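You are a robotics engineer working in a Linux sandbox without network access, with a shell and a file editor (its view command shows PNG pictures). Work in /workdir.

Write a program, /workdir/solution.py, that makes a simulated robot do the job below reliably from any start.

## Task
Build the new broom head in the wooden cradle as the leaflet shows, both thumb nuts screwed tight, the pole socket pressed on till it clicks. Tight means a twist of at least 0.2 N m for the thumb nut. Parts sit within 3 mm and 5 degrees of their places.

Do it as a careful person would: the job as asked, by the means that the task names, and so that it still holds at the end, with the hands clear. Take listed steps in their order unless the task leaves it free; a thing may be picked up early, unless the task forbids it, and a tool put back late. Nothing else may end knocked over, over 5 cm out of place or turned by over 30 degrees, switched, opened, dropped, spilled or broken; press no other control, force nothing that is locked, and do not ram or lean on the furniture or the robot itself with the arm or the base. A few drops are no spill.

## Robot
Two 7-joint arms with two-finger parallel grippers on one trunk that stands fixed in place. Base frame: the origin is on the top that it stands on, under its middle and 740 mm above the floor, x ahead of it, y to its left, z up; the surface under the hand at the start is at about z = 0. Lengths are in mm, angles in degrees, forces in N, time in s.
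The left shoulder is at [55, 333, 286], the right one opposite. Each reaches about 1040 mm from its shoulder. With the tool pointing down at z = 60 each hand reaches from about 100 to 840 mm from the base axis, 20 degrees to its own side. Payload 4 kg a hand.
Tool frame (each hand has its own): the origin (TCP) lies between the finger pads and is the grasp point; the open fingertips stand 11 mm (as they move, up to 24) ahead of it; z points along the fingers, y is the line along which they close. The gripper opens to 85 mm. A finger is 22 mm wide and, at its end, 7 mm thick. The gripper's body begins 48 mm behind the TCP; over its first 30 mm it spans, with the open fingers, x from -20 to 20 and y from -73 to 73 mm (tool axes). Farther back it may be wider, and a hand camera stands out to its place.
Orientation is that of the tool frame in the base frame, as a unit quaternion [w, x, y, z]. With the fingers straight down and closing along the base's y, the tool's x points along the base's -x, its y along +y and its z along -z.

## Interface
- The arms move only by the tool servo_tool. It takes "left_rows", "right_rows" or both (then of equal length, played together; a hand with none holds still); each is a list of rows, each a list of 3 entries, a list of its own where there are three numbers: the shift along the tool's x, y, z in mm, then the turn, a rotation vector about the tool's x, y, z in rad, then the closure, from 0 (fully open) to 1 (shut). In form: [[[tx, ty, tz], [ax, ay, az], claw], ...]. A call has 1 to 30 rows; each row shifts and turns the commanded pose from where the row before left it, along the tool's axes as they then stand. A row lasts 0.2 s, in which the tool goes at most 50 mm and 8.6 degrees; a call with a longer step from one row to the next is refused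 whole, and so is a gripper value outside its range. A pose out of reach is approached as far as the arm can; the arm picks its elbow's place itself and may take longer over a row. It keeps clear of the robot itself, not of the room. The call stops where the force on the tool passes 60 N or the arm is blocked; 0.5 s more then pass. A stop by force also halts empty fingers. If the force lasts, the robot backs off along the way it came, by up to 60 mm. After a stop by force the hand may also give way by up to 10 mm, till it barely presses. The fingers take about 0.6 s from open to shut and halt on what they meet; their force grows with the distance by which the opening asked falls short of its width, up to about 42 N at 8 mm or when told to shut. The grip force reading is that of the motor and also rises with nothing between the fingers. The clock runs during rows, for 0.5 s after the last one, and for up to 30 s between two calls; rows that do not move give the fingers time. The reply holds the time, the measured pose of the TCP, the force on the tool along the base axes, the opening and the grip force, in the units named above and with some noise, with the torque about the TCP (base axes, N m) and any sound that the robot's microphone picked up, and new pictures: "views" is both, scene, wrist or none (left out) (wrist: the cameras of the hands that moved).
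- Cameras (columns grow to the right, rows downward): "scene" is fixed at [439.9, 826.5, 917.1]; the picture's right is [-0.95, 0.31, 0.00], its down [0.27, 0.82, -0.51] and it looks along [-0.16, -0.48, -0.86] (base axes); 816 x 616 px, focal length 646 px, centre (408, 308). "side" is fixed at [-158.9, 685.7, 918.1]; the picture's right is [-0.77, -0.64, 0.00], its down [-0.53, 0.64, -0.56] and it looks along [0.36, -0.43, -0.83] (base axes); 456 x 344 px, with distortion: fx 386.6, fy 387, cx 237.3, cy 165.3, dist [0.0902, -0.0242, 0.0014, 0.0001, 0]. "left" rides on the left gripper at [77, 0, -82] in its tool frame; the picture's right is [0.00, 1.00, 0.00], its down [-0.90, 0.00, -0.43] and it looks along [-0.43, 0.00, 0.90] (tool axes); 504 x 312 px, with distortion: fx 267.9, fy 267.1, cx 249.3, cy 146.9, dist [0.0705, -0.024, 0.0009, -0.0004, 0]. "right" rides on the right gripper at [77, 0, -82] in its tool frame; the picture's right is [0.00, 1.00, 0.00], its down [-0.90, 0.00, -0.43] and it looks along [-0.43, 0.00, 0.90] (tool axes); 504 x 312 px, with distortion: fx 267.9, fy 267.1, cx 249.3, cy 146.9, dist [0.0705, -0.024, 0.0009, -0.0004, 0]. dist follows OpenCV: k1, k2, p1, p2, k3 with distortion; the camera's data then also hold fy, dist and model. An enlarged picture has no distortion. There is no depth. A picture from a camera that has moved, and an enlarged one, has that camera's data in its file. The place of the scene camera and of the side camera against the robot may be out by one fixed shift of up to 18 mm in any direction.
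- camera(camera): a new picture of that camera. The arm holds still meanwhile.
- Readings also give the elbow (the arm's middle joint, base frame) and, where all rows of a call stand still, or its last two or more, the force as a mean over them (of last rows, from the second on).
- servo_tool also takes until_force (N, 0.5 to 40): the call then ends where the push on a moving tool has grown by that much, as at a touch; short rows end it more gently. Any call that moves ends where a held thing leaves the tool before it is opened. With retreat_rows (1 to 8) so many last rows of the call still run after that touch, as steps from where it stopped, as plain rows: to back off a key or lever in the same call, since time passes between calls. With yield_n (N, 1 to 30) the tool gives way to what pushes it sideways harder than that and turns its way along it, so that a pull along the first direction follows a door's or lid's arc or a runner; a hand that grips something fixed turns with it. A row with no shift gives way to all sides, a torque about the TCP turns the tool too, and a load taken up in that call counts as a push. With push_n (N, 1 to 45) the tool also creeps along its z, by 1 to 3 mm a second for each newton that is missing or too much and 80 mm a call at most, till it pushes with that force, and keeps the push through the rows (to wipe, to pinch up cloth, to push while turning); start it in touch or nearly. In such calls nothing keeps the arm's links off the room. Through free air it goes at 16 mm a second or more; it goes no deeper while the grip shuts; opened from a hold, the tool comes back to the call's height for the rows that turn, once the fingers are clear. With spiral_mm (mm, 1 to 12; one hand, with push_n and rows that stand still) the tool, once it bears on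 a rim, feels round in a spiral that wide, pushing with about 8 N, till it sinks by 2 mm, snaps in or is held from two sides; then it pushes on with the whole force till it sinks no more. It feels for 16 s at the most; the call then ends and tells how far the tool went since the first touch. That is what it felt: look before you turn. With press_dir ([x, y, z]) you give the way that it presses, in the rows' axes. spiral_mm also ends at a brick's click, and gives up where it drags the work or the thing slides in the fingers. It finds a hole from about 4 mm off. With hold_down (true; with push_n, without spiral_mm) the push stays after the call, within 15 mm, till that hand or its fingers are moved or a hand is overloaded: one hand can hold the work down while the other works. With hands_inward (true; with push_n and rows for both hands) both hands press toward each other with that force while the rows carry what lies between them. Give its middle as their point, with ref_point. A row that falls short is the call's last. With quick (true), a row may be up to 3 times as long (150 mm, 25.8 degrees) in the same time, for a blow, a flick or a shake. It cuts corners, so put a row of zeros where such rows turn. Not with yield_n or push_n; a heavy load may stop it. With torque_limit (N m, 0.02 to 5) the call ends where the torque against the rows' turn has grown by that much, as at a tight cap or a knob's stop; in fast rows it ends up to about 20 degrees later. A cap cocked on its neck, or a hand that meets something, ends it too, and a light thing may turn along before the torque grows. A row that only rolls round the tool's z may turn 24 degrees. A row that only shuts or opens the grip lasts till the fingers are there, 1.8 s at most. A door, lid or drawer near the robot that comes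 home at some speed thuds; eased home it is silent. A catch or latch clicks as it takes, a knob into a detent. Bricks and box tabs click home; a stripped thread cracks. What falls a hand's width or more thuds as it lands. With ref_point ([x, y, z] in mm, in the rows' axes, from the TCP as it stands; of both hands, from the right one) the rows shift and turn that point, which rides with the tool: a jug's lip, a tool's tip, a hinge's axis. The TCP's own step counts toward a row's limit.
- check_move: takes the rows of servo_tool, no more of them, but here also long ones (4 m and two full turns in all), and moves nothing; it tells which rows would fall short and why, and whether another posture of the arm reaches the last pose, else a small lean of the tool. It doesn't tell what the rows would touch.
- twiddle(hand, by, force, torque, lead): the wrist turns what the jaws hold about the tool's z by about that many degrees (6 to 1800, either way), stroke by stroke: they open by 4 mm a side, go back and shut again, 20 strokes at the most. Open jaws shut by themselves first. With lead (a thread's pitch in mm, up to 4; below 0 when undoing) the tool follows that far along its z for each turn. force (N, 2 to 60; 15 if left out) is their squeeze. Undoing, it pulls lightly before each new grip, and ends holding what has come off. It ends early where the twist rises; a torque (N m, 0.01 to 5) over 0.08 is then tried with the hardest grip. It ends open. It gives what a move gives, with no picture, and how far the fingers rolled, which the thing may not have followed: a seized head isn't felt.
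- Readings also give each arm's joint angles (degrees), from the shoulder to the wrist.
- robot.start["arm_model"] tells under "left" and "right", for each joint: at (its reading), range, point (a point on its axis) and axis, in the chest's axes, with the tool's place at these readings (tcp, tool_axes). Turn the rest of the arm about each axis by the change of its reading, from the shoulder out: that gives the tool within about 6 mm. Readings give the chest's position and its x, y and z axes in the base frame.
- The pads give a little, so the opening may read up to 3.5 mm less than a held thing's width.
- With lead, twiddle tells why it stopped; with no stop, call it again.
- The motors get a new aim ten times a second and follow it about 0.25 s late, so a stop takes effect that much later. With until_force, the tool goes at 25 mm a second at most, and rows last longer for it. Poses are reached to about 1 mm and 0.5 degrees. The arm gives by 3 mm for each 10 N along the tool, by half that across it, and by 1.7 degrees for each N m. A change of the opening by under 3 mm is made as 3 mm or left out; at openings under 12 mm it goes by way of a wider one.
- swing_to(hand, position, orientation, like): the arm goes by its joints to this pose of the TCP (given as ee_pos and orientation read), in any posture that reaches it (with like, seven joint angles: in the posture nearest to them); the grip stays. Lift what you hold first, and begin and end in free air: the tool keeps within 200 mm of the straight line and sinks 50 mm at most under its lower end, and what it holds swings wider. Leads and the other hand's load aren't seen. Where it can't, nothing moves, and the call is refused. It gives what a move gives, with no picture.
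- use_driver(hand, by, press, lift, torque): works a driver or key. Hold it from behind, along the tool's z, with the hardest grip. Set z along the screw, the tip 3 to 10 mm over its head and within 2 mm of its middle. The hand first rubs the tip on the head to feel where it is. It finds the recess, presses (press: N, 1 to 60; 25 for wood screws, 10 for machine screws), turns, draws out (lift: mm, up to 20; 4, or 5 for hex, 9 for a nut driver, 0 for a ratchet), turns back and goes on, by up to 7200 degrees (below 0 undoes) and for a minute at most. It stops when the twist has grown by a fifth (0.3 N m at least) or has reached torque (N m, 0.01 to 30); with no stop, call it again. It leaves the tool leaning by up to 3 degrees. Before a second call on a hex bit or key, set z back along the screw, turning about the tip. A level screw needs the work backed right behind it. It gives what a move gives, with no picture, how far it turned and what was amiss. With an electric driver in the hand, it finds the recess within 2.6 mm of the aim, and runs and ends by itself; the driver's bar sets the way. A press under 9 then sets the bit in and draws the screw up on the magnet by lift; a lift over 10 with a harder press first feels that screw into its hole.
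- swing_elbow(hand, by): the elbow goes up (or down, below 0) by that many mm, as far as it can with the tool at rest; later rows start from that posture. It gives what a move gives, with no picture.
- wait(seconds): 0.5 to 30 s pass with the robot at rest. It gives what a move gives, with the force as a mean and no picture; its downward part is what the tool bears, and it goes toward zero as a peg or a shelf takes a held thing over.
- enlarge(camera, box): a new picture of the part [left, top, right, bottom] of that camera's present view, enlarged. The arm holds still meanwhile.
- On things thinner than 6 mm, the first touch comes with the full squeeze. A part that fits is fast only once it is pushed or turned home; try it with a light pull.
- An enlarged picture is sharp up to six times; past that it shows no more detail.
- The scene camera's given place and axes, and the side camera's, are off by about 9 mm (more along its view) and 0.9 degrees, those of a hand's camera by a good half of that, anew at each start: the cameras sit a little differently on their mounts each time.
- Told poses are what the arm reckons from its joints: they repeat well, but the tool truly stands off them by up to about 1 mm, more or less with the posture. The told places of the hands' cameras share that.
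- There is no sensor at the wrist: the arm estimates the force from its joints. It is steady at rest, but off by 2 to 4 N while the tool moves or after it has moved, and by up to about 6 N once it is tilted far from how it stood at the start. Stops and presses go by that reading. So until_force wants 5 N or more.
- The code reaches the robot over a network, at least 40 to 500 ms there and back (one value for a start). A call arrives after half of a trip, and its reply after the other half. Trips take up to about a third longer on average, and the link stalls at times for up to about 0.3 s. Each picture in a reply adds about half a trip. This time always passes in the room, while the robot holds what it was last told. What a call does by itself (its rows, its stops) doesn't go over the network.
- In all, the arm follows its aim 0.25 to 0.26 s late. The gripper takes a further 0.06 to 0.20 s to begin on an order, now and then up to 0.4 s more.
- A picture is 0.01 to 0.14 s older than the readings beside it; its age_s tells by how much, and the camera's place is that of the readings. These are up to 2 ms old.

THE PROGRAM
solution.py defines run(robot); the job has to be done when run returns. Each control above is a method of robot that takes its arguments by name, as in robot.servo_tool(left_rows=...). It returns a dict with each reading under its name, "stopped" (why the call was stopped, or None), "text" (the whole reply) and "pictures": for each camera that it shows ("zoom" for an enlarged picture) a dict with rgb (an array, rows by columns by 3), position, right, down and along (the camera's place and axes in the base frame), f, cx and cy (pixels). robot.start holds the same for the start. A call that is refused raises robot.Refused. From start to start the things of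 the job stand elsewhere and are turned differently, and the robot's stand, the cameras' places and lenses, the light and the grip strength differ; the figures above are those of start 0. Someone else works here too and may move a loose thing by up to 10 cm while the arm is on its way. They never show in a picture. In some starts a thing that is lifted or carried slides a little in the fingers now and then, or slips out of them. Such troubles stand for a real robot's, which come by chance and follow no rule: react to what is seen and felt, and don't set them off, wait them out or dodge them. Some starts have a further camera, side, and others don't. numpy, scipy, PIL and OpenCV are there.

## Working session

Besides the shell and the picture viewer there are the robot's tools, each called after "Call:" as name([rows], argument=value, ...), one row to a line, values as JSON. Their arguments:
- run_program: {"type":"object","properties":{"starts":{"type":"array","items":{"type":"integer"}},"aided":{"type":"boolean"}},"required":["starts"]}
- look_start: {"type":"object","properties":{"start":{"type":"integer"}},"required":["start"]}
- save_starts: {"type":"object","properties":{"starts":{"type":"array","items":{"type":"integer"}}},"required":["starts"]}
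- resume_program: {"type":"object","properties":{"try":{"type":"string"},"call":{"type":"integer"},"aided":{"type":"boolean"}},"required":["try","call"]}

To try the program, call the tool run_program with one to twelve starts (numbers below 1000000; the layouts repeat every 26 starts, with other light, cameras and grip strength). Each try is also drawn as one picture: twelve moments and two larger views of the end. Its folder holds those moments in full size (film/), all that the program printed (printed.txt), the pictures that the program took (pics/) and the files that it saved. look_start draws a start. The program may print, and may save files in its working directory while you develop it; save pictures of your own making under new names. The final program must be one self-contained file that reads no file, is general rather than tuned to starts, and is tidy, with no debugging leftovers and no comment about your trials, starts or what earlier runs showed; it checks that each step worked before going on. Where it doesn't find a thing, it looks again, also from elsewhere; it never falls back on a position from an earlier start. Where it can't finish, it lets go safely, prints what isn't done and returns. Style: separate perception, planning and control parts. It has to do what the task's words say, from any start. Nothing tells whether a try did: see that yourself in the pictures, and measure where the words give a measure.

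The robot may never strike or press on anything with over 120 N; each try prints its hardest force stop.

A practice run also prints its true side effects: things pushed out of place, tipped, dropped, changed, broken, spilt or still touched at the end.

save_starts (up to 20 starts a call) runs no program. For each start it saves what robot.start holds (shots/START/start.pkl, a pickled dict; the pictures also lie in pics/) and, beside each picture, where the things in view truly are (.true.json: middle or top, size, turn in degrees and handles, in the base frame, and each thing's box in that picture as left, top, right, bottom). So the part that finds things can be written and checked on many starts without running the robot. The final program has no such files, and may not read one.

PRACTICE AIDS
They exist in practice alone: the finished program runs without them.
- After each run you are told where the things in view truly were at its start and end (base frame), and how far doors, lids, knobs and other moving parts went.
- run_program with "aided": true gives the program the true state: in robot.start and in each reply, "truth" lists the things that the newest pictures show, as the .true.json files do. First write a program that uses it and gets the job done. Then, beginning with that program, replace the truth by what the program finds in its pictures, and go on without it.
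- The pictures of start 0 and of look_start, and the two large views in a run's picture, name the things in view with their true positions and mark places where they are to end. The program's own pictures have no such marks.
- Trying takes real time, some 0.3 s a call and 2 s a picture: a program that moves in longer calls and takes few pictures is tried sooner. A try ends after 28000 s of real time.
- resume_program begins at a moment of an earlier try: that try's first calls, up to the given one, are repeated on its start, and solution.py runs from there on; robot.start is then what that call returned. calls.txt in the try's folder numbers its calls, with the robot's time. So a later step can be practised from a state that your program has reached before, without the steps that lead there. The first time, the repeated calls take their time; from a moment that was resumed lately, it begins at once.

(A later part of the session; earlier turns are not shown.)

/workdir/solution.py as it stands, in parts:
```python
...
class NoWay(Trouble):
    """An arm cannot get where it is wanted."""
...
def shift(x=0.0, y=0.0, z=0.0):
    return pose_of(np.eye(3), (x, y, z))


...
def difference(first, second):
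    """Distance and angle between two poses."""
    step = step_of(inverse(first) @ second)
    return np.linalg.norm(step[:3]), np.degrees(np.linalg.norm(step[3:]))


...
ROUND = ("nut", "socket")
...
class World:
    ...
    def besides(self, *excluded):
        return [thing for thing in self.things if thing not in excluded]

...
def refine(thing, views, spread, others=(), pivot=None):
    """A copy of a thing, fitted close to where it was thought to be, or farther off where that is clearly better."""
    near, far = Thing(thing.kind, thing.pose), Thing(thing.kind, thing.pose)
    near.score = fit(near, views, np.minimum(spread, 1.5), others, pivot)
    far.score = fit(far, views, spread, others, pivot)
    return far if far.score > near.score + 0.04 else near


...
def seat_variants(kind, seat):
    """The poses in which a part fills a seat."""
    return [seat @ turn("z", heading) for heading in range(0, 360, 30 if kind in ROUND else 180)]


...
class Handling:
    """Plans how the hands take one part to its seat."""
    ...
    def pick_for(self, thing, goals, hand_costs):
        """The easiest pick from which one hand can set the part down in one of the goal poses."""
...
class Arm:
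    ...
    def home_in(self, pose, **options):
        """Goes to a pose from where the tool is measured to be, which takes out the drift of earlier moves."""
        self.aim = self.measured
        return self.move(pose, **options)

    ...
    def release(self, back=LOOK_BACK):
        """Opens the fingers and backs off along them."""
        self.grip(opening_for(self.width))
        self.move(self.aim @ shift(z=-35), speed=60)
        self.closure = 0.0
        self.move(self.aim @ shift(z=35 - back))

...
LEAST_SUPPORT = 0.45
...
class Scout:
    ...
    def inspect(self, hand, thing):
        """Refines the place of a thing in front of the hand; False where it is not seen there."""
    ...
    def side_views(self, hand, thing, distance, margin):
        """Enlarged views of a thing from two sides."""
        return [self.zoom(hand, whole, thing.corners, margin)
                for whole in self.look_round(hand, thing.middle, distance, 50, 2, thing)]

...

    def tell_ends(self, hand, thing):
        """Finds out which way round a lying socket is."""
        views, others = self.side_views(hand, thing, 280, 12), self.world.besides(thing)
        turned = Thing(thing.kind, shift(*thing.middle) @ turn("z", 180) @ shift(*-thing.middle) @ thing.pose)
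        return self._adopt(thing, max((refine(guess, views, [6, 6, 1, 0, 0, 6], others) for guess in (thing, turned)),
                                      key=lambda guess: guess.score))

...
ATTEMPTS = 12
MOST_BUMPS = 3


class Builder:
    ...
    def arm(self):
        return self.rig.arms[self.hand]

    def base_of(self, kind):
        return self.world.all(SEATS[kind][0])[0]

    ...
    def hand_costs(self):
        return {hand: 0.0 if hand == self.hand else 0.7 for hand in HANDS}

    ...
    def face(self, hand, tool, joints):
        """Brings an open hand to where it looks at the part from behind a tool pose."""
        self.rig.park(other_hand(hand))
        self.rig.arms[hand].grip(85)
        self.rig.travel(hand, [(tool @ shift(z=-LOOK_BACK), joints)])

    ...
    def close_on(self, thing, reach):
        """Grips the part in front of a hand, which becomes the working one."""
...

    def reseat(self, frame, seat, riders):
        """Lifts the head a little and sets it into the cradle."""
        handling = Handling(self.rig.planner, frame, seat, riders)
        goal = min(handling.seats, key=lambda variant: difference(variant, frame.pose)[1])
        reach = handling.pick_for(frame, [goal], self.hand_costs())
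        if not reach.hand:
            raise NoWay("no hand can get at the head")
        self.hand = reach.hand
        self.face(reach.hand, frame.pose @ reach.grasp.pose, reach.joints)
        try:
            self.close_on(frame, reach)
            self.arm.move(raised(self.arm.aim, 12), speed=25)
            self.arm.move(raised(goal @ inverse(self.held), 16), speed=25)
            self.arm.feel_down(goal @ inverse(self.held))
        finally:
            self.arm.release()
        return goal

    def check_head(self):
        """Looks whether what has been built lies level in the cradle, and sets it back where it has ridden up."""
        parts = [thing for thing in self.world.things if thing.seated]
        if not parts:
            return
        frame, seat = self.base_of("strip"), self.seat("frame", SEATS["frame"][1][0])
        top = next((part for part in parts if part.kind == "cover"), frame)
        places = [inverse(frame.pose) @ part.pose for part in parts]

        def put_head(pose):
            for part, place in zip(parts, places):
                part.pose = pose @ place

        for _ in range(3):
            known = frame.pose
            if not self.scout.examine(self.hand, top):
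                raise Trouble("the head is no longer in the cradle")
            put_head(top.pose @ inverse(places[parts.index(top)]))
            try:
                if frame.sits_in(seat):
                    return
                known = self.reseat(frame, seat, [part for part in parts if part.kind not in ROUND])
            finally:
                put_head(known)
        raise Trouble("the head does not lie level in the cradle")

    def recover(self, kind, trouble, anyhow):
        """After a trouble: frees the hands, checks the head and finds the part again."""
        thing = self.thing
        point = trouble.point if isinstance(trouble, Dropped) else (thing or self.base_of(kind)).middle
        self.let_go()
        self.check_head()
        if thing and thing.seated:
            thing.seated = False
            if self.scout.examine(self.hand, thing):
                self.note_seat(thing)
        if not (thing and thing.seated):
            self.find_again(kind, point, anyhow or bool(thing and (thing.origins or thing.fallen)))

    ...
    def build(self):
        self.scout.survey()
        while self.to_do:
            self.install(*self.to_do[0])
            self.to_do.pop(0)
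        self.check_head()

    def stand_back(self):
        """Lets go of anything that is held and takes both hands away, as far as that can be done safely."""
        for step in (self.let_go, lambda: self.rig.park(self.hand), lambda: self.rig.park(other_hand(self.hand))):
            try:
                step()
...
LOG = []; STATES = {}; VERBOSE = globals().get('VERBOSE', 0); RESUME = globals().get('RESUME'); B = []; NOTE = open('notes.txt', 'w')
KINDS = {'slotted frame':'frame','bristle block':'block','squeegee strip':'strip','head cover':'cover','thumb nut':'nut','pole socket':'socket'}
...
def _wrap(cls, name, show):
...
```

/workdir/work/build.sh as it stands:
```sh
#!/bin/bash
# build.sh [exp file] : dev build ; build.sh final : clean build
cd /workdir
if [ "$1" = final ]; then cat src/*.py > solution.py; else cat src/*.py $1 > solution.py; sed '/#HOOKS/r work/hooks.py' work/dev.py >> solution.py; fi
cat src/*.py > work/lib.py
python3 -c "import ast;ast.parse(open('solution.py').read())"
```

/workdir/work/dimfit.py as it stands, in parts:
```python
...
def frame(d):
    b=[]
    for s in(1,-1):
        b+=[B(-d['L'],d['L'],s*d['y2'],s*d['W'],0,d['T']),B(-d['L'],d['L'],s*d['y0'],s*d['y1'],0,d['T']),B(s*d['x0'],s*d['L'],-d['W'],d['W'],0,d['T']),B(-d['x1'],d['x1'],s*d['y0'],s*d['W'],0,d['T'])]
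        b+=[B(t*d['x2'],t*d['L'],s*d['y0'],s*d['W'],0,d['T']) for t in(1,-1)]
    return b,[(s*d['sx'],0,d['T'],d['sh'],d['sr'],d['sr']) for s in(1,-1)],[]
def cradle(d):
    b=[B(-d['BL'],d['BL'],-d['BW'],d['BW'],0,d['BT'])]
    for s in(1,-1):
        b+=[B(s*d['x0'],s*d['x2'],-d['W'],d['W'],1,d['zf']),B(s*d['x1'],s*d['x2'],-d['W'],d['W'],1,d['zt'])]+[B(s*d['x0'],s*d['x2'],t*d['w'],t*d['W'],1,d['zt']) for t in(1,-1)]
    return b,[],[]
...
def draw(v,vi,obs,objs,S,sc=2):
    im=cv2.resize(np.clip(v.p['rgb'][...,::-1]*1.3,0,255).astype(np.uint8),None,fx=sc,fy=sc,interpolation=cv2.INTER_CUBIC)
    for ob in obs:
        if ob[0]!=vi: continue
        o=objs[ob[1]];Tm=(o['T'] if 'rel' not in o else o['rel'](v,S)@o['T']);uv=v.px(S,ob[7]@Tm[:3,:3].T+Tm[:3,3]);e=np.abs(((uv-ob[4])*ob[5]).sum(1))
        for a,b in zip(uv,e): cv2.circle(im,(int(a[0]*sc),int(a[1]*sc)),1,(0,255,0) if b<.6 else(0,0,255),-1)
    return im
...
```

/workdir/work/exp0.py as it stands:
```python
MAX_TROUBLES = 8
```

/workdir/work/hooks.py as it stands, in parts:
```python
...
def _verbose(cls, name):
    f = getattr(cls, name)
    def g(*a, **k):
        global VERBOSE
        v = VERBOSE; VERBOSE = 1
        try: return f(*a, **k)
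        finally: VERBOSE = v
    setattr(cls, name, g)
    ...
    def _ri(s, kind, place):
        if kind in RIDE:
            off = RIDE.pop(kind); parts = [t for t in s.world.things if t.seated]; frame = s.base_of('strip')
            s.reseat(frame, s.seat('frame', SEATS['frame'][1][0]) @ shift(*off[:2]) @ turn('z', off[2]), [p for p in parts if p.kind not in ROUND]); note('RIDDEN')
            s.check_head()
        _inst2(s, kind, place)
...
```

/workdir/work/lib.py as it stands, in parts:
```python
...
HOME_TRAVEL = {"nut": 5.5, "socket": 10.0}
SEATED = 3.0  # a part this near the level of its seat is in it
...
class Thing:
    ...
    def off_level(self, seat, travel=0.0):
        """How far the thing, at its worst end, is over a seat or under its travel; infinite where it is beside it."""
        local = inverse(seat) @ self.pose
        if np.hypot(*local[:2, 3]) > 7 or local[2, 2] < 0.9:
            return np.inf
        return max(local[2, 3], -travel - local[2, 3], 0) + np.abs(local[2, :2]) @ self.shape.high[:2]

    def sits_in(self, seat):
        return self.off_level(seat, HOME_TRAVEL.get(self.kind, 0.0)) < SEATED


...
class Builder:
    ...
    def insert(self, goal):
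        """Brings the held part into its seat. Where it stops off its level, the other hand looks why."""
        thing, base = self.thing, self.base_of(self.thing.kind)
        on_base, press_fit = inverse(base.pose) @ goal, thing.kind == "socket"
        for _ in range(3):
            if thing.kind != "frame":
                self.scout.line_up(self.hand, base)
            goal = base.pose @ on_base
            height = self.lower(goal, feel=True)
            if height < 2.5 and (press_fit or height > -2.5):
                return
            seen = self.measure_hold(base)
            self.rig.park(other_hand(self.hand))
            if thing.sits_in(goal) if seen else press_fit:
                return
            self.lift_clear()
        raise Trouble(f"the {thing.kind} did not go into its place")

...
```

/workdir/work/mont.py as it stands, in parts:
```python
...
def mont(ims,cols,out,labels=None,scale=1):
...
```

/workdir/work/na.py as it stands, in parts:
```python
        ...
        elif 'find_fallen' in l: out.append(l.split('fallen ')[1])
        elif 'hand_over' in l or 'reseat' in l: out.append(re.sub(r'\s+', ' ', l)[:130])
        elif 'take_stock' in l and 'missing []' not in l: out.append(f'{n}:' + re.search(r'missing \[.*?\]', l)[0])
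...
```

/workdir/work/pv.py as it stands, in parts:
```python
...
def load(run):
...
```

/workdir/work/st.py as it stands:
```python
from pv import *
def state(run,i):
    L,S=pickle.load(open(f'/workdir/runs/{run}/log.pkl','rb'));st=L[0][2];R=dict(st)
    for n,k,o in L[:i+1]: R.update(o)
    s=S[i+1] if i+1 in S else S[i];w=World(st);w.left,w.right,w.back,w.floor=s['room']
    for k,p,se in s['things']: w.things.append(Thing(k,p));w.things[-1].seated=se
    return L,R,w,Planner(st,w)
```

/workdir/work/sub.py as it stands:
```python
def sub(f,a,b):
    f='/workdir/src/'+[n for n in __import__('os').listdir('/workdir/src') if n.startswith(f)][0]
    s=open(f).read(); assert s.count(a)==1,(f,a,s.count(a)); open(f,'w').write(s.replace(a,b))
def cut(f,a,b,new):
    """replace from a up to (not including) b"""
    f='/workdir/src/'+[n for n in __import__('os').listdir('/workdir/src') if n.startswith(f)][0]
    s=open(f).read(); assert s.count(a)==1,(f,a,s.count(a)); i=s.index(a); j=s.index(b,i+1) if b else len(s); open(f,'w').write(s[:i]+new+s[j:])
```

```bash
cd /workdir/work; python3 - <<'E'
from sub import *
cut('60','''    def reseat(self, frame, seat, riders):''','''        try:
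            self.close_on(frame, reach)''','''    def face_head(self, part, goal):
        """Brings a hand in front of a long part of the head that is to go to a goal, and returns its reach."""
        riders = [thing for thing in self.world.things if thing.seated and thing.kind not in ROUND]
        reach = Handling(self.rig.planner, part, goal, riders).pick_for(part, [goal], self.hand_costs())
        if not reach.hand:
            raise NoWay("no hand can get at the head")
        self.hand = reach.hand
        self.face(reach.hand, part.pose @ reach.grasp.pose, reach.joints)
        return reach

    def reseat(self, frame, seat):
        """Lifts the head a little and sets it into the cradle."""
        goal = min(seat_variants(frame.kind, seat), key=lambda variant: difference(variant, frame.pose)[1])
        reach = self.face_head(frame, goal)
''')
sub('60','''known = self.reseat(frame, seat, [part for part in parts if part.kind not in ROUND])''','''known = self.reseat(frame, seat)''')
sub('60','''    def recover(self, kind''','''    def centre_head(self):
        """Slides the finished head to the middle of its play in the cradle; False where it lies there already."""
        cover = self.base_of("socket")
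        offset = self.scout.off_centre(self.hand, cover, self.base_of("frame"))
        if np.linalg.norm(offset) < CENTRED:
            return False
        try:
            reach = self.face_head(cover, cover.pose)
            self.scout.inspect(self.hand, cover)
            self.close_on(cover, reach)
            self.arm.home_in(shift(*-offset) @ self.arm.measured, speed=5, rest=3, until_force=12)
        except Trouble as error:
            print(f"While centring the head: {error}.")
        if self.arm.closure:
            self.arm.release()
        return True

    def recover(self, kind''')
sub('60','''            self.to_do.pop(0)
        self.check_head()
''','''            self.to_do.pop(0)
        self.check_head()
        for _ in range(2):
            if not self.centre_head():
                break
            self.check_head()
''')
sub('60','''MOST_BUMPS = 3
''','''MOST_BUMPS = 3
CENTRED = 1.6  # a head this near the middle of the cradle is left as it lies
''')
sub('50','''    def tell_ends(''','''    def off_centre(self, hand, thing, base):
        """The level shift from a base to the thing on it, as the same views show both; zero where they do not."""
        views = self.side_views(hand, thing, 280, 16)
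        top, bottom = (refine(each, views, [3, 3, 2, 0, 0, 1], self.world.besides(each)) for each in (thing, base))
        return (top.pose - bottom.pose)[:2, 3] * (min(top.score, bottom.score) > LEAST_SUPPORT)

    def tell_ends(''')
E
sed -i "s/, \[p for p in parts if p.kind not in ROUND\]); note('RIDDEN')/); note('RIDDEN')/" hooks.py
cat >> hooks.py <<'E'
def _tc(k):
    return [x['centre'][:2] for n, kk, o in LOG[-5:] for x in o.get('truth', []) if KINDS.get(x['name']) == k][-1:]
_wrap(Scout, 'off_centre', lambda s, a, r, pre: 1 if pre is None else f'{r} true {_tc("cover")}')
_verbose(Builder, 'centre_head')
E
sed -i "s/elif 'hand_over' in l or 'reseat' in l:/elif 'hand_over' in l or 'reseat' in l or 'off_centre' in l:/" na.py
cd ..; work/build.sh work/exp0.py; awk 'length>120' src/*.py; echo 'CENTRED = 1.0' >> solution.py
```

```text
(no output)
```

Call:
run_program(starts=[5342,2711,845,874,15614,15643], aided=true)

```text
start 5342: the program ran to its end; ended at 1317 s after 520 calls; force stops 0; side effects: none; picture: runs/047_start5342/film.png
truly, at the start (base frame, mm): slotted frame middle [449.0, -102.0, 25.0], turned 95.0 degrees; bristle block middle [182.0, 191.0, 50.0], turned -122.0 degrees; bristle block middle [230.0, 161.0, 50.0], turned -122.0 degrees; bristle block middle [129.0, 106.0, 50.0], turned -122.0 degrees; bristle block middle [177.0, 76.0, 50.0], turned -122.0 degrees; squeegee strip middle [438.0, 156.0, 50.0], turned -106.0 degrees; head cover middle [410.0, -429.0, 23.0], turned 115.0 degrees; thumb nut middle [218.0, -104.0, 8.0], turned 104.0 degrees; thumb nut middle [487.0, -262.0, 8.0], turned -43.0 degrees; pole socket middle [360.0, -261.0, 15.0], turned -142.0 degrees; leaflet middle [627.0, -22.0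, 133.0], turned -91.0 degrees; refill carton middle [660.0, -480.0, 60.0], turned -96.0 degrees; strip holder middle [437.0, 157.0, 15.0], turned -106.0 degrees
truly, at the end (base frame, mm): slotted frame middle [299.0, -41.0, 99.0], turned 90.0 degrees; bristle block middle [284.0, 5.0, 64.0], turned -90.0 degrees; bristle block middle [284.0, -87.0, 64.0], turned -90.0 degrees; bristle block middle [317.0, 5.0, 64.0], turned -90.0 degrees; bristle block middle [317.0, -86.0, 64.0], turned -90.0 degrees; squeegee strip middle [300.0, -42.0, 64.0], turned -90.0 degrees; head cover middle [300.0, -40.0, 108.0], turned -90.0 degrees; thumb nut middle [299.0, 61.0, 120.0], turned -95.0 degrees; thumb nut middle [299.0, -143.0, 120.0], turned -10.0 degrees; pole socket middle [301.0, -40.0, 145.0], turned 29.0 degrees
While fitting the nut: the part slipped out of the fingers.
The broom head is built.

start 2711: the program ran to its end; ended at 1568 s after 632 calls; force stops 0; side effects: none; picture: runs/047_start2711/film.png
truly, at the start (base frame, mm): slotted frame middle [417.0, -57.0, 25.0], turned -83.0 degrees; bristle block middle [223.0, 256.0, 50.0], turned -73.0 degrees; bristle block middle [277.0, 272.0, 50.0], turned -73.0 degrees; bristle block middle [253.0, 160.0, 50.0], turned -73.0 degrees; bristle block middle [306.0, 177.0, 50.0], turned -73.0 degrees; squeegee strip middle [421.0, 267.0, 50.0], turned -91.0 degrees; head cover middle [318.0, -391.0, 23.0], turned -1.0 degrees; thumb nut middle [534.0, -331.0, 8.0], turned -78.0 degrees; thumb nut middle [427.0, -286.0, 8.0], turned -48.0 degrees; pole socket middle [341.0, -293.0, 15.0], turned -113.0 degrees; leaflet middle [612.0, -52.0, 133.0], turned -91.0 degrees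; strip holder middle [420.0, 267.0, 15.0], turned -91.0 degrees; refill carton middle [660.0, -530.0, 60.0], turned -96.0 degrees; bristle holder middle [265.0, 216.0, 18.0], turned -73.0 degrees
truly, at the end (base frame, mm): slotted frame middle [300.0, -91.0, 99.0], turned -90.0 degrees; bristle block middle [317.0, -45.0, 64.0], turned -90.0 degrees; bristle block middle [283.0, -45.0, 64.0], turned -90.0 degrees; bristle block middle [284.0, -138.0, 64.0], turned -90.0 degrees; bristle block middle [317.0, -137.0, 64.0], turned -90.0 degrees; squeegee strip middle [300.0, -91.0, 64.0], turned 90.0 degrees; head cover middle [300.0, -91.0, 109.0], turned 91.0 degrees; thumb nut middle [300.0, 11.0, 120.0], turned -71.0 degrees; thumb nut middle [300.0, -193.0, 120.0], turned -44.0 degrees; pole socket middle [300.0, -91.0, 145.0], turned 45.0 degrees
While fitting the frame: the part slipped out of the fingers.
While fitting the block: the block did not go into its place.
While fitting the socket: the part slipped out of the fingers.
While fitting the socket: the part slipped out of the fingers.
The broom head is built.

start 845: the program ran to its end; ended at 1241 s after 468 calls; force stops 0; side effects: none; picture: runs/047_start845/film.png
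truly, at the start (base frame, mm): slotted frame middle [438.0, -44.0, 25.0], turned -82.0 degrees; bristle block middle [121.0, 177.0, 50.0], turned -52.0 degrees; bristle block middle [164.0, 212.0, 50.0], turned -52.0 degrees; bristle block middle [183.0, 98.0, 50.0], turned -52.0 degrees; bristle block middle [227.0, 133.0, 50.0], turned -52.0 degrees; squeegee strip middle [379.0, 215.0, 50.0], turned -101.0 degrees; head cover middle [216.0, -466.0, 23.0], turned -170.0 degrees; thumb nut middle [210.0, -278.0, 8.0], turned 25.0 degrees; thumb nut middle [401.0, -349.0, 8.0], turned -93.0 degrees; pole socket middle [289.0, -377.0, 15.0], turned 163.0 degrees; leaflet middle [612.0, -41.0, 133.0], turned -86.0 degrees; refill carton middle [660.0, -530.0, 60.0], turned -96.0 degrees; strip holder middle [378.0, 215.0, 15.0], turned -101.0 degrees
truly, at the end (base frame, mm): slotted frame middle [301.0, -90.0, 99.0], turned -90.0 degrees; bristle block middle [284.0, -44.0, 64.0], turned -90.0 degrees; bristle block middle [318.0, -44.0, 64.0], turned -90.0 degrees; bristle block middle [318.0, -135.0, 64.0], turned -90.0 degrees; bristle block middle [285.0, -136.0, 64.0], turned -90.0 degrees; squeegee strip middle [301.0, -90.0, 64.0], turned -90.0 degrees; head cover middle [300.0, -90.0, 109.0], turned -90.0 degrees; thumb nut middle [301.0, 12.0, 120.0], turned 53.0 degrees; thumb nut middle [301.0, -192.0, 120.0], turned -89.0 degrees; pole socket middle [300.0, -90.0, 145.0], turned 39.0 degrees
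The broom head is built.

start 874: the program ran to its end; ended at 1091 s after 445 calls; force stops 0; side effects: none; picture: runs/047_start874/film.png
truly, at the start (base frame, mm): slotted frame middle [313.0, 194.0, 25.0], turned -92.0 degrees; bristle block middle [56.0, 571.0, 50.0], turned -55.0 degrees; bristle block middle [101.0, 604.0, 50.0], turned -55.0 degrees; bristle block middle [113.0, 490.0, 50.0], turned -55.0 degrees; bristle block middle [159.0, 522.0, 50.0], turned -55.0 degrees; squeegee strip middle [310.0, 463.0, 50.0], turned -101.0 degrees; head cover middle [145.0, -17.0, 23.0], turned 119.0 degrees; thumb nut middle [281.0, -174.0, 8.0], turned -24.0 degrees; thumb nut middle [68.0, 241.0, 8.0], turned 2.0 degrees; pole socket middle [113.0, -186.0, 15.0], turned -115.0 degrees; leaflet middle [518.0, 196.0, 133.0], turned -88.0 degrees; bristle holder middle [107.0, 547.0, 18.0], turned -55.0 degrees; refill carton middle [560.0, -230.0, 60.0], turned -96.0 degrees; strip holder middle [309.0, 463.0, 15.0], turned -101.0 degrees
truly, at the end (base frame, mm): slotted frame middle [201.0, 210.0, 99.0], turned -90.0 degrees; bristle block middle [185.0, 164.0, 64.0], turned 90.0 degrees; bristle block middle [218.0, 164.0, 64.0], turned 90.0 degrees; bristle block middle [184.0, 256.0, 64.0], turned 90.0 degrees; bristle block middle [217.0, 256.0, 64.0], turned 90.0 degrees; head cover middle [200.0, 209.0, 109.0], turned 90.0 degrees; thumb nut middle [201.0, 108.0, 120.0], turned -77.0 degrees; thumb nut middle [200.0, 312.0, 120.0], turned 65.0 degrees; pole socket middle [200.0, 209.0, 145.0], turned 19.0 degrees
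The broom head is built.

start 15614: the program ran to its end; ended at 1057 s after 454 calls; force stops 0; side effects: none; picture: runs/047_start15614/film.png
truly, at the start (base frame, mm): slotted frame middle [395.0, -84.0, 25.0], turned -88.0 degrees; bristle block middle [154.0, 181.0, 50.0], turned -92.0 degrees; bristle block middle [210.0, 179.0, 50.0], turned -92.0 degrees; bristle block middle [150.0, 81.0, 50.0], turned -92.0 degrees; bristle block middle [206.0, 79.0, 50.0], turned -92.0 degrees; squeegee strip middle [350.0, 177.0, 50.0], turned -72.0 degrees; head cover middle [230.0, -453.0, 23.0], turned 17.0 degrees; thumb nut middle [212.0, -218.0, 8.0], turned -6.0 degrees; thumb nut middle [424.0, -326.0, 8.0], turned 159.0 degrees; pole socket middle [384.0, -243.0, 15.0], turned 176.0 degrees; leaflet middle [613.0, -17.0, 133.0], turned -90.0 degrees; strip holder middle [349.0, 176.0, 15.0], turned -72.0 degrees
truly, at the end (base frame, mm): slotted frame middle [300.0, -91.0, 99.0], turned -90.0 degrees; bristle block middle [284.0, -45.0, 64.0], turned -90.0 degrees; bristle block middle [317.0, -45.0, 64.0], turned -90.0 degrees; bristle block middle [284.0, -138.0, 64.0], turned -90.0 degrees; bristle block middle [317.0, -137.0, 64.0], turned -90.0 degrees; squeegee strip middle [300.0, -90.0, 64.0], turned -90.0 degrees; head cover middle [300.0, -90.0, 109.0], turned 90.0 degrees; thumb nut middle [300.0, 11.0, 120.0], turned -8.0 degrees; thumb nut middle [300.0, -193.0, 120.0], turned 166.0 degrees; pole socket middle [301.0, -91.0, 146.0], turned 21.0 degrees
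The broom head is built.

start 15643: the program ran to its end; ended at 986 s after 408 calls; force stops 0; side effects: none; picture: runs/047_start15643/film.png
truly, at the start (base frame, mm): slotted frame middle [417.0, 179.0, 25.0], turned -94.0 degrees; bristle block middle [173.0, 562.0, 50.0], turned -82.0 degrees; bristle block middle [228.0, 570.0, 50.0], turned -82.0 degrees; bristle block middle [187.0, 463.0, 50.0], turned -82.0 degrees; bristle block middle [243.0, 471.0, 50.0], turned -82.0 degrees; squeegee strip middle [391.0, 552.0, 50.0], turned -80.0 degrees; head cover middle [103.0, -136.0, 23.0], turned 13.0 degrees; thumb nut middle [268.0, -53.0, 8.0], turned 18.0 degrees; thumb nut middle [399.0, 17.0, 8.0], turned 152.0 degrees; pole socket middle [115.0, 75.0, 15.0], turned -47.0 degrees; strip holder middle [390.0, 552.0, 15.0], turned -80.0 degrees; leaflet middle [595.0, 286.0, 133.0], turned -88.0 degrees; bristle holder middle [208.0, 516.0, 18.0], turned -82.0 degrees
truly, at the end (base frame, mm): slotted frame middle [300.0, 209.0, 99.0], turned -90.0 degrees; bristle block middle [284.0, 164.0, 64.0], turned 90.0 degrees; bristle block middle [317.0, 163.0, 64.0], turned 90.0 degrees; bristle block middle [284.0, 255.0, 64.0], turned 90.0 degrees; bristle block middle [317.0, 256.0, 64.0], turned -90.0 degrees; squeegee strip middle [300.0, 210.0, 64.0], turned -90.0 degrees; head cover middle [300.0, 209.0, 109.0], turned 90.0 degrees; thumb nut middle [300.0, 107.0, 120.0], turned 21.0 degrees; thumb nut middle [300.0, 311.0, 120.0], turned -172.0 degrees; pole socket middle [300.0, 209.0, 145.0], turned -120.0 degrees
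The broom head is built.
```

```bash
cd /workdir/work; python3 na.py 047 | tr '|' '\n' | grep -E '==|ms None|False|inspect|examine|missing|reseat|Error|heard|ms 0.5|off_centre|:T |wa ' | sed 's/ \+/ /g' | cut -c1-70 | tr '\n' '|' | sed 's/==/\n/g'| cut -c1-700
```

```text
 047_start15614| 15:missing ['strip'] | [430] off_centre [0.8 1.6] true [[301.0, -88.0]] | [452] off_centre [ 0.4 -0.2] true [[300.0, -90.0]]|
 047_start15643| [384] off_centre [1. 1.3] true [[301.0, 211.0]] | [407] off_centre [ 0.1 -0.6] true [[300.0, 209.0]]|
 047_start2711| 51:T the part slipped out of the fingers | 122:wa strip l True sup 0.83 | 222:wa block r True sup 0.48 | 240:wa block r True sup 0.52 | 257:wa block r True sup 0.54 | 260:T the block did not go into its place | 489:T the part slipped out of the fingers | 530:T the part slipped out of the fingers | [608] off_centre [ 1.7 -0.6] true [[301.0, -91.0]] | [631] off_centre [ 0.5 -0.7] true [[300.0, -91.0]]|
 047_start5342| 209:wa block r True sup 0.57 | 250:wa cover r True sup 0.59 | 318:T the part slipped out of the fingers | 444:inspect socket 0.57 | 447:inspect socket 0.57 | [496] off_centre [2.6 0.4] true [[302.0, -39.0]] | [518] off_centre [ 0.9 -0.2] true [[300.0, -40.0]]|
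 047_start845| 116:wa block l True sup 0.63 | 188:wa block r True sup 0.57 | 253:wa cover r True sup 0.88 | [443] off_centre [0.2 1.3] true [[300.0, -89.0]] | [466] off_centre [0. 0.2] true [[300.0, -90.0]]|
 047_start874| [421] off_centre [ 0.5 -1.7] true [[200.0, 208.0]] | [443] off_centre [ 0.6 -0.6] true [[200.0, 209.0]]|
```

```bash
cd /workdir/work; python3 - <<'E'
from sub import *
sub('60','''shift(*-offset) @ self.arm.measured''','''shift(*-0.75 * offset) @ self.arm.measured''')
sub('60','''        """Slides the finished head to the middle of its play in the cradle; False where it lies there already."""
''','''        """Slides the finished head to the middle of its play in the cradle; False where it lies there already.

        The cover has play on the frame too, so only part of its offset is taken out.
        """
''')
E
awk -F'[][]' '$2>=200 && $2<=262' ../runs/047_start2711/notes.txt | grep -E 'watch|touch|feel' | sed 's/ \+/ /g; s/ F \[.*//' | cut -c1-150; cat > q9.py <<'E'
from st import *
L,views,_=load('047_start2711')
for i in range(200,260):
    n,k,o=L[i]
    b=[(t['centre'],t.get('tilt')) for t in o.get('truth',[]) if t['name']=='bristle block' and t['centre'][2]>70]
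    if b and i in (222,240,257):print(i,n,b)
S=pickle.load(open('/workdir/runs/047_start2711/log.pkl','rb'))[1];ims=[]
for a in (222,257):
    T=[Thing(k,p) for k,p,s in S[a+1]['things'] if k=='block' and not s][0]
    ims+=[draw(v,[T],gain=1.6) for v in [v for v in views if v.i<=a and v.zoom][-2:]]
mont(ims,2,'m.png',['']*len(ims),0.9)
E
python3 q9.py
```

```text
[212] touch_down err [-0.1 -0.3 19.8]
[213] feel_round [ -1.6 1.7 -12.2]
[214] touch_down err [0.1 0.2 7.6]
[215] feel_round [ 0.7 -0.3 -0.3]
[216] touch_down err [-0.3 -0.5 7.2]
[222] watch block r True sup 0.48 mid [317.6 -44.3 68.2] moved [ 0.3 -2.7 -2.2 -0.6 -0.6 -1.6] TRUE-EST [-1.6 -0.7 -4.2]
[229] touch_down err [ 0.6 0.4 71.2]
[230] feel_round [ 0.9 0. -66.3]
[231] touch_down err [0.2 0.4 4.9]
[232] feel_round [-0.2 -1.2 -0.3]
[233] touch_down err [-0.3 0. 4.6]
[240] watch block r True sup 0.52 mid [315. -46.8 66.5] moved [-2.6 3.4 -1.2 1.4 1.1 1.6] TRUE-EST [-0. 1.8 -2.5]
[248] touch_down err [ 0.6 -0.2 3.2]
[249] feel_round [ 0.4 -1.1 -0.2]
[250] touch_down err [-0.2 -0.3 3. ]
[257] watch block r True sup 0.54 mid [315.2 -46.9 66.7] moved [-0.5 1.9 0.5 0.2 0.6 0.2] TRUE-EST [ 0.8 0.9 -2.7]
```

View /workdir/work/m.png

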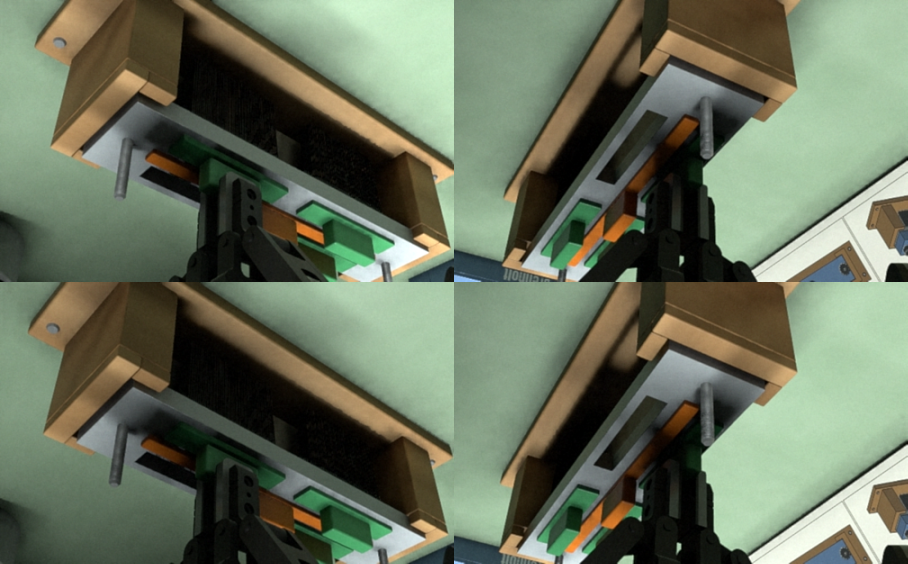

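```bash
cd /workdir/work; python3 - <<'E'
from sub import *
sub('10','''    def sits_in(self, seat):
        return self.off_level(seat, HOME_TRAVEL.get(self.kind, 0.0)) < SEATED
''','''    def sits_in(self, seat, slack=0.0):
        return self.off_level(seat, HOME_TRAVEL.get(self.kind, 0.0)) < SEATED + slack
''')
sub('60','''        for _ in range(3):
            if thing.kind != "frame":''','''        for slack in (0, 0, 0) if thing.kind in ROUND else (0, 2.5, 5):
            if thing.kind != "frame":''')
sub('60','''if thing.sits_in(goal) if seen else press_fit:''','''if thing.sits_in(goal, slack) if seen else press_fit:''')
E
cd ..; rm -rf work/src_v9; cp -r src work/src_v9; work/build.sh work/exp0.py; awk 'length>120' src/*.py
```

```text
(no output)
```

Call:
run_program(starts=[26001,26029,26058,26087,26119,26149], aided=true)

```text
start 26001: the program ran to its end; ended at 1120 s after 437 calls; force stops 0; side effects: none; picture: runs/048_start26001/film.png
truly, at the start (base frame, mm): slotted frame middle [438.0, -201.0, 25.0], turned -78.0 degrees; bristle block middle [180.0, 268.0, 50.0], turned -100.0 degrees; bristle block middle [235.0, 259.0, 50.0], turned -100.0 degrees; bristle block middle [163.0, 169.0, 50.0], turned -100.0 degrees; bristle block middle [218.0, 160.0, 50.0], turned -100.0 degrees; squeegee strip middle [487.0, 134.0, 50.0], turned -91.0 degrees; head cover middle [246.0, -511.0, 23.0], turned -85.0 degrees; thumb nut middle [424.0, -487.0, 8.0], turned 66.0 degrees; thumb nut middle [184.0, -136.0, 8.0], turned -57.0 degrees; pole socket middle [500.0, -379.0, 15.0], turned 31.0 degrees; strip holder middle [486.0, 134.0, 15.0], turned -91.0 degrees; leaflet middle [624.0, -90.0, 133.0], turned -90.0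 degrees; refill carton middle [660.0, -530.0, 60.0], turned -96.0 degrees; bristle holder middle [199.0, 214.0, 18.0], turned -100.0 degrees
truly, at the end (base frame, mm): slotted frame middle [301.0, -89.0, 99.0], turned -90.0 degrees; bristle block middle [285.0, -43.0, 64.0], turned -90.0 degrees; bristle block middle [318.0, -43.0, 64.0], turned -90.0 degrees; bristle block middle [318.0, -135.0, 64.0], turned -90.0 degrees; bristle block middle [285.0, -135.0, 64.0], turned -90.0 degrees; squeegee strip middle [301.0, -89.0, 64.0], turned -90.0 degrees; head cover middle [301.0, -89.0, 109.0], turned -90.0 degrees; thumb nut middle [301.0, -191.0, 120.0], turned 140.0 degrees; thumb nut middle [301.0, 13.0, 120.0], turned -47.0 degrees; pole socket middle [301.0, -89.0, 145.0], turned 39.0 degrees
The broom head is built.

start 26029: the program ran to its end; ended at 971 s after 392 calls; force stops 0; side effects: none; picture: runs/048_start26029/film.png
truly, at the start (base frame, mm): slotted frame middle [424.0, -114.0, 25.0], turned -117.0 degrees; bristle block middle [280.0, 274.0, 50.0], turned -95.0 degrees; bristle block middle [335.0, 269.0, 50.0], turned -95.0 degrees; bristle block middle [270.0, 175.0, 50.0], turned -95.0 degrees; bristle block middle [326.0, 170.0, 50.0], turned -95.0 degrees; squeegee strip middle [434.0, 190.0, 50.0], turned -90.0 degrees; head cover middle [240.0, -370.0, 23.0], turned -81.0 degrees; thumb nut middle [372.0, -558.0, 8.0], turned 110.0 degrees; thumb nut middle [571.0, -351.0, 8.0], turned -178.0 degrees; pole socket middle [362.0, -337.0, 15.0], turned -150.0 degrees; leaflet middle [625.0, -70.0, 133.0], turned -89.0 degrees; strip holder middle [433.0, 190.0, 15.0], turned -90.0 degrees; bristle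 holder middle [303.0, 222.0, 18.0], turned -95.0 degrees
truly, at the end (base frame, mm): slotted frame middle [299.0, -90.0, 99.0], turned 90.0 degrees; bristle block middle [316.0, -136.0, 64.0], turned -89.0 degrees; bristle block middle [283.0, -136.0, 64.0], turned 91.0 degrees; bristle block middle [315.0, -44.0, 64.0], turned -90.0 degrees; bristle block middle [283.0, -44.0, 64.0], turned -90.0 degrees; squeegee strip middle [299.0, -90.0, 64.0], turned -90.0 degrees; head cover middle [300.0, -91.0, 109.0], turned -90.0 degrees; thumb nut middle [299.0, 12.0, 120.0], turned 172.0 degrees; thumb nut middle [300.0, -192.0, 120.0], turned -144.0 degrees; pole socket middle [300.0, -92.0, 145.0], turned 31.0 degrees
The broom head is built.

start 26058: the program ran to its end; ended at 1280 s after 470 calls; force stops 0; side effects: none; picture: runs/048_start26058/film.png
truly, at the start (base frame, mm): slotted frame middle [452.0, -129.0, 25.0], turned -86.0 degrees; bristle block middle [222.0, 224.0, 50.0], turned -86.0 degrees; bristle block middle [278.0, 228.0, 50.0], turned -86.0 degrees; bristle block middle [229.0, 125.0, 50.0], turned -86.0 degrees; bristle block middle [285.0, 129.0, 50.0], turned -86.0 degrees; squeegee strip middle [459.0, 198.0, 50.0], turned -103.0 degrees; head cover middle [196.0, -311.0, 23.0], turned -80.0 degrees; thumb nut middle [571.0, -385.0, 8.0], turned -155.0 degrees; thumb nut middle [422.0, -501.0, 8.0], turned 42.0 degrees; pole socket middle [343.0, -318.0, 15.0], turned -63.0 degrees; leaflet middle [624.0, -90.0, 133.0], turned -90.0 degrees; strip holder middle [458.0, 198.0, 15.0], turned -103.0 degrees; bristle holder middle [253.0, 177.0, 18.0], turned -86.0 degrees
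truly, at the end (base frame, mm): slotted frame middle [301.0, -90.0, 99.0], turned -90.0 degrees; bristle block middle [284.0, -45.0, 64.0], turned -90.0 degrees; bristle block middle [317.0, -44.0, 64.0], turned -90.0 degrees; bristle block middle [317.0, -136.0, 64.0], turned -90.0 degrees; bristle block middle [285.0, -136.0, 64.0], turned -90.0 degrees; squeegee strip middle [301.0, -89.0, 64.0], turned 90.0 degrees; head cover middle [300.0, -91.0, 109.0], turned -90.0 degrees; thumb nut middle [300.0, 12.0, 120.0], turned -68.0 degrees; thumb nut middle [301.0, -192.0, 120.0], turned 49.0 degrees; pole socket middle [300.0, -91.0, 145.0], turned 153.0 degrees
While fitting the cover: the cover is not where it was.
While fitting the socket: the part slipped out of the fingers.
The broom head is built.

start 26087: the program ran to its end; ended at 1253 s after 503 calls; force stops 0; side effects: none; picture: runs/048_start26087/film.png
truly, at the start (base frame, mm): slotted frame middle [423.0, 103.0, 25.0], turned 84.0 degrees; bristle block middle [156.0, 536.0, 50.0], turned -95.0 degrees; bristle block middle [212.0, 531.0, 50.0], turned -95.0 degrees; bristle block middle [148.0, 436.0, 50.0], turned -95.0 degrees; bristle block middle [204.0, 431.0, 50.0], turned -95.0 degrees; squeegee strip middle [396.0, 519.0, 50.0], turned -126.0 degrees; head cover middle [124.0, 24.0, 23.0], turned -73.0 degrees; thumb nut middle [181.0, 248.0, 8.0], turned 64.0 degrees; thumb nut middle [377.0, -87.0, 8.0], turned -65.0 degrees; pole socket middle [234.0, 118.0, 15.0], turned 75.0 degrees; bristle holder middle [180.0, 484.0, 18.0], turned -95.0 degrees; leaflet middle [624.0, 210.0, 133.0], turned -90.0 degrees; strip holder middle [395.0, 519.0,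 15.0], turned -126.0 degrees
truly, at the end (base frame, mm): slotted frame middle [299.0, 210.0, 99.0], turned 90.0 degrees; bristle block middle [283.0, 164.0, 64.0], turned 90.0 degrees; bristle block middle [316.0, 164.0, 64.0], turned 90.0 degrees; bristle block middle [283.0, 257.0, 64.0], turned -90.0 degrees; bristle block middle [316.0, 257.0, 64.0], turned -90.0 degrees; squeegee strip middle [299.0, 211.0, 64.0], turned 90.0 degrees; head cover middle [300.0, 210.0, 109.0], turned -90.0 degrees; thumb nut middle [299.0, 312.0, 120.0], turned 42.0 degrees; thumb nut middle [300.0, 108.0, 120.0], turned -62.0 degrees; pole socket middle [300.0, 210.0, 145.0], turned 120.0 degrees
While fitting the socket: no socket was found that a hand can take.
While fitting the socket: no socket was found that a hand can take.
The broom head is built.

start 26119: the program ran to its end; ended at 1007 s after 419 calls; force stops 0; side effects: none; picture: runs/048_start26119/film.png
truly, at the start (base frame, mm): slotted frame middle [421.0, -97.0, 25.0], turned -101.0 degrees; bristle block middle [164.0, 259.0, 50.0], turned -75.0 degrees; bristle block middle [218.0, 274.0, 50.0], turned -75.0 degrees; bristle block middle [190.0, 163.0, 50.0], turned -75.0 degrees; bristle block middle [244.0, 178.0, 50.0], turned -75.0 degrees; squeegee strip middle [348.0, 223.0, 50.0], turned -101.0 degrees; head cover middle [192.0, -349.0, 23.0], turned -75.0 degrees; thumb nut middle [183.0, -164.0, 8.0], turned 165.0 degrees; thumb nut middle [475.0, -322.0, 8.0], turned -167.0 degrees; pole socket middle [381.0, -403.0, 15.0], turned -50.0 degrees; leaflet middle [602.0, -76.0, 133.0], turned -88.0 degrees; refill carton middle [660.0, -530.0, 60.0], turned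 -96.0 degrees; strip holder middle [347.0, 223.0, 15.0], turned -101.0 degrees
truly, at the end (base frame, mm): slotted frame middle [300.0, -90.0, 99.0], turned -90.0 degrees; bristle block middle [284.0, -44.0, 64.0], turned -90.0 degrees; bristle block middle [317.0, -43.0, 64.0], turned -90.0 degrees; bristle block middle [284.0, -136.0, 64.0], turned -90.0 degrees; bristle block middle [317.0, -136.0, 64.0], turned -90.0 degrees; squeegee strip middle [300.0, -89.0, 64.0], turned 90.0 degrees; head cover middle [301.0, -89.0, 109.0], turned -90.0 degrees; thumb nut middle [300.0, -192.0, 120.0], turned 140.0 degrees; thumb nut middle [300.0, 12.0, 120.0], turned -103.0 degrees; pole socket middle [301.0, -89.0, 145.0], turned 150.0 degrees
The broom head is built.

start 26149: the program ran to its end; ended at 1594 s after 634 calls; force stops 0; side effects: none; picture: runs/048_start26149/film.png
truly, at the start (base frame, mm): slotted frame middle [375.0, -56.0, 25.0], turned -103.0 degrees; bristle block middle [237.0, 333.0, 50.0], turned -119.0 degrees; bristle block middle [286.0, 306.0, 50.0], turned -119.0 degrees; bristle block middle [189.0, 245.0, 50.0], turned -119.0 degrees; bristle block middle [238.0, 218.0, 50.0], turned -119.0 degrees; squeegee strip middle [387.0, 245.0, 50.0], turned -88.0 degrees; head cover middle [251.0, -339.0, 23.0], turned 174.0 degrees; thumb nut middle [65.0, -66.0, 8.0], turned 132.0 degrees; thumb nut middle [393.0, -246.0, 8.0], turned 83.0 degrees; pole socket middle [297.0, -221.0, 14.0], turned -146.0 degrees; leaflet middle [566.0, -37.0, 133.0], turned -93.0 degrees; refill carton middle [610.0, -480.0, 60.0], turned -96.0 degrees; strip holder middle [386.0, 245.0, 15.0], turned -88.0 degrees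; bristle holder middle [237.0, 276.0, 18.0], turned -119.0 degrees
truly, at the end (base frame, mm): slotted frame middle [250.0, -40.0, 99.0], turned -90.0 degrees; bristle block middle [234.0, 6.0, 64.0], turned -89.0 degrees; bristle block middle [234.0, -87.0, 64.0], turned 90.0 degrees; bristle block middle [267.0, 5.0, 64.0], turned -90.0 degrees; bristle block middle [267.0, -87.0, 64.0], turned -90.0 degrees; squeegee strip middle [250.0, -41.0, 64.0], turned 90.0 degrees; head cover middle [250.0, -39.0, 109.0], turned 90.0 degrees; thumb nut middle [250.0, 62.0, 120.0], turned 130.0 degrees; thumb nut middle [250.0, -142.0, 120.0], turned 53.0 degrees; pole socket middle [250.0, -40.0, 145.0], turned 16.0 degrees
While fitting the nut: the nut did not go into its place.
While fitting the nut: the nut did not go into its place.
The broom head is built.
```

```bash
cd /workdir/work; cat > nb.sh <<'E'
python3 na.py "$@" | tr '|' '\n' | grep -E '==|ms None|False|examine|missing|reseat|Error|heard|ms 0.5|off_centre|:T ' | sed 's/ \+/ /g' | cut -c1-70 | tr '\n' '|' | sed 's/==/\n/g'| cut -c1-600
E
bash nb.sh 048
```

```text
 048_start26001| [435] off_centre [0.9 1.2] true [[301.0, -89.0]]|
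 048_start26029| [390] off_centre [ 0.1 -1.2] true [[300.0, -91.0]]|
 048_start26058| 237:T the cover is not where it was | 389:T the part slipped out of the fingers | [468] off_centre [ 0.6 -0.1] true [[300.0, -91.0]]|
 048_start26087| 344:T no socket was found that a hand can take | 358:T no socket was found that a hand can take | [479] off_centre [1.7 0.1] true [[301.0, 211.0]] | [502] off_centre [0.5 0. ] true [[300.0, 210.0]]|
 048_start26119| [394] off_centre [2.2 0.9] true [[302.0, -89.0]] | [417] off_centre [1.4 0.4] true [[301.0, -89.0]]|
 048_start26149| 341:T the nut did not go into its place | 432:T the nut did not go into its place | [611] off_centre [1.5 1.7] true [[251.0, -38.0]] | [632] off_centre [0.8 0.3] true [[250.0, -39.0]]|
```

```bash
cd /workdir && ls runs | tail -12 && wc -l src/*.py && grep -n -i -B6 -A6 "did not go" runs/048_start26149/notes.txt | head -120
```

```text
047_start15614
047_start15643
047_start2711
047_start5342
047_start845
047_start874
048_start26001
048_start26029
048_start26058
048_start26087
048_start26119
048_start26149
   197 src/00_geometry.py
   193 src/10_parts.py
   405 src/20_perception.py
   288 src/25_fallen.py
   255 src/30_planning.py
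   411 src/35_grasps.py
   198 src/40_control.py
   236 src/50_scout.py
   455 src/60_job.py
  2638 total
100-[326] watch nut l True sup 0.50 mid [246.6  46.4 119.7] moved [-0.9 -0.9  0.   0.7 -0.   1.1] TRUE-EST [1.4 0.6 0.3]
101-[330] line_up frame l None sup 0.29 mid [251.4 -46.5  98.4] moved [0. 0. 0. 0. 0. 0.] TRUE-EST [-0.4  7.5  0.6]
102-[333] touch_down err [ 0.6 -0.6  5.3] F [0.4, -0.6, 2.0]
103-[334] feel_round [ 4.2 -6.9 -6. ]
104-[335] touch_down err [-0.5 -0.5 -4.3] F [0.1, -0.3, 0.8]
105-[338] watch nut l True sup 0.47 mid [252.8  50.1 120.5] moved [-1.3  6.5  0.3 28.1 -0.7  1.4] TRUE-EST [ 2.2 -1.1  2.5]
106:[341] bring TROUBLE the nut did not go into its place
107-[344] touch_down err [ -1.8  -0.4 109.3] F [1.6, -2.0, 0.1]
108-[347] let_go 1
109-[353] examine cover l True sup 0.67 mid [250.7 -37.2 109.6] moved [ 3.1 -1.1  1.   0.1 -0.2 -0.5] TRUE-EST [ 0.3 -0.8 -0.6]
110-[368] make_sure [252.9  50.  120.2] -> 0.80 [254.1  49.4 123. ] TRUE-EST [-0.1 -0.4 -1. ] tilt 19/19
111-[368] find_fallen nut True
112-[368] recover 
--
126-[411] watch nut l True sup 0.50 mid [249.5  46.4 118.5] moved [-0.7 -0.9 -1.1  1.5  0.5  1. ] TRUE-EST [1.5 0.6 1.5] tilt 2/2
127-[416] line_up frame l None sup 0.27 mid [251.4 -46.5  98.4] moved [0. 0. 0. 0. 0. 0.] TRUE-EST [-0.4  7.5  0.6]
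128-[419] touch_down err [ 0.6 -0.1  3.7] F [0.6, 0.5, 1.3]
129-[420] feel_round [  1.7 -10.  -10.5]
130-[421] touch_down err [ 0.   0.  -6.8] F [0.6, -1.0, 1.1]
131-[428] watch nut l True sup 0.49 mid [253.8  47.3 118.9] moved [ 0.3  2.4  0.3 -0.3  0.3  0.1] TRUE-EST [ 0.2 -1.3  1.1] tilt 1/0
132:[432] bring TROUBLE the nut did not go into its place
133-[438] touch_down err [ 0.1 -0.6 -2. ] F [1.1, 0.2, 0.6]
134-[441] let_go 1
135-[447] examine cover l True sup 0.67 mid [250.4 -38.6 109.2] moved [ 1.7 -0.8  0.6  0.1 -0.2  0.5] TRUE-EST [-0.4 -0.4 -0.2]
136-[462] make_sure [254.2  48.  122.9] -> 0.82 [254.4  48.1 122.8] TRUE-EST [-0.4 -0.1 -0.8] tilt 18/18
137-[462] find_fallen nut True
138-[462] recover 
```

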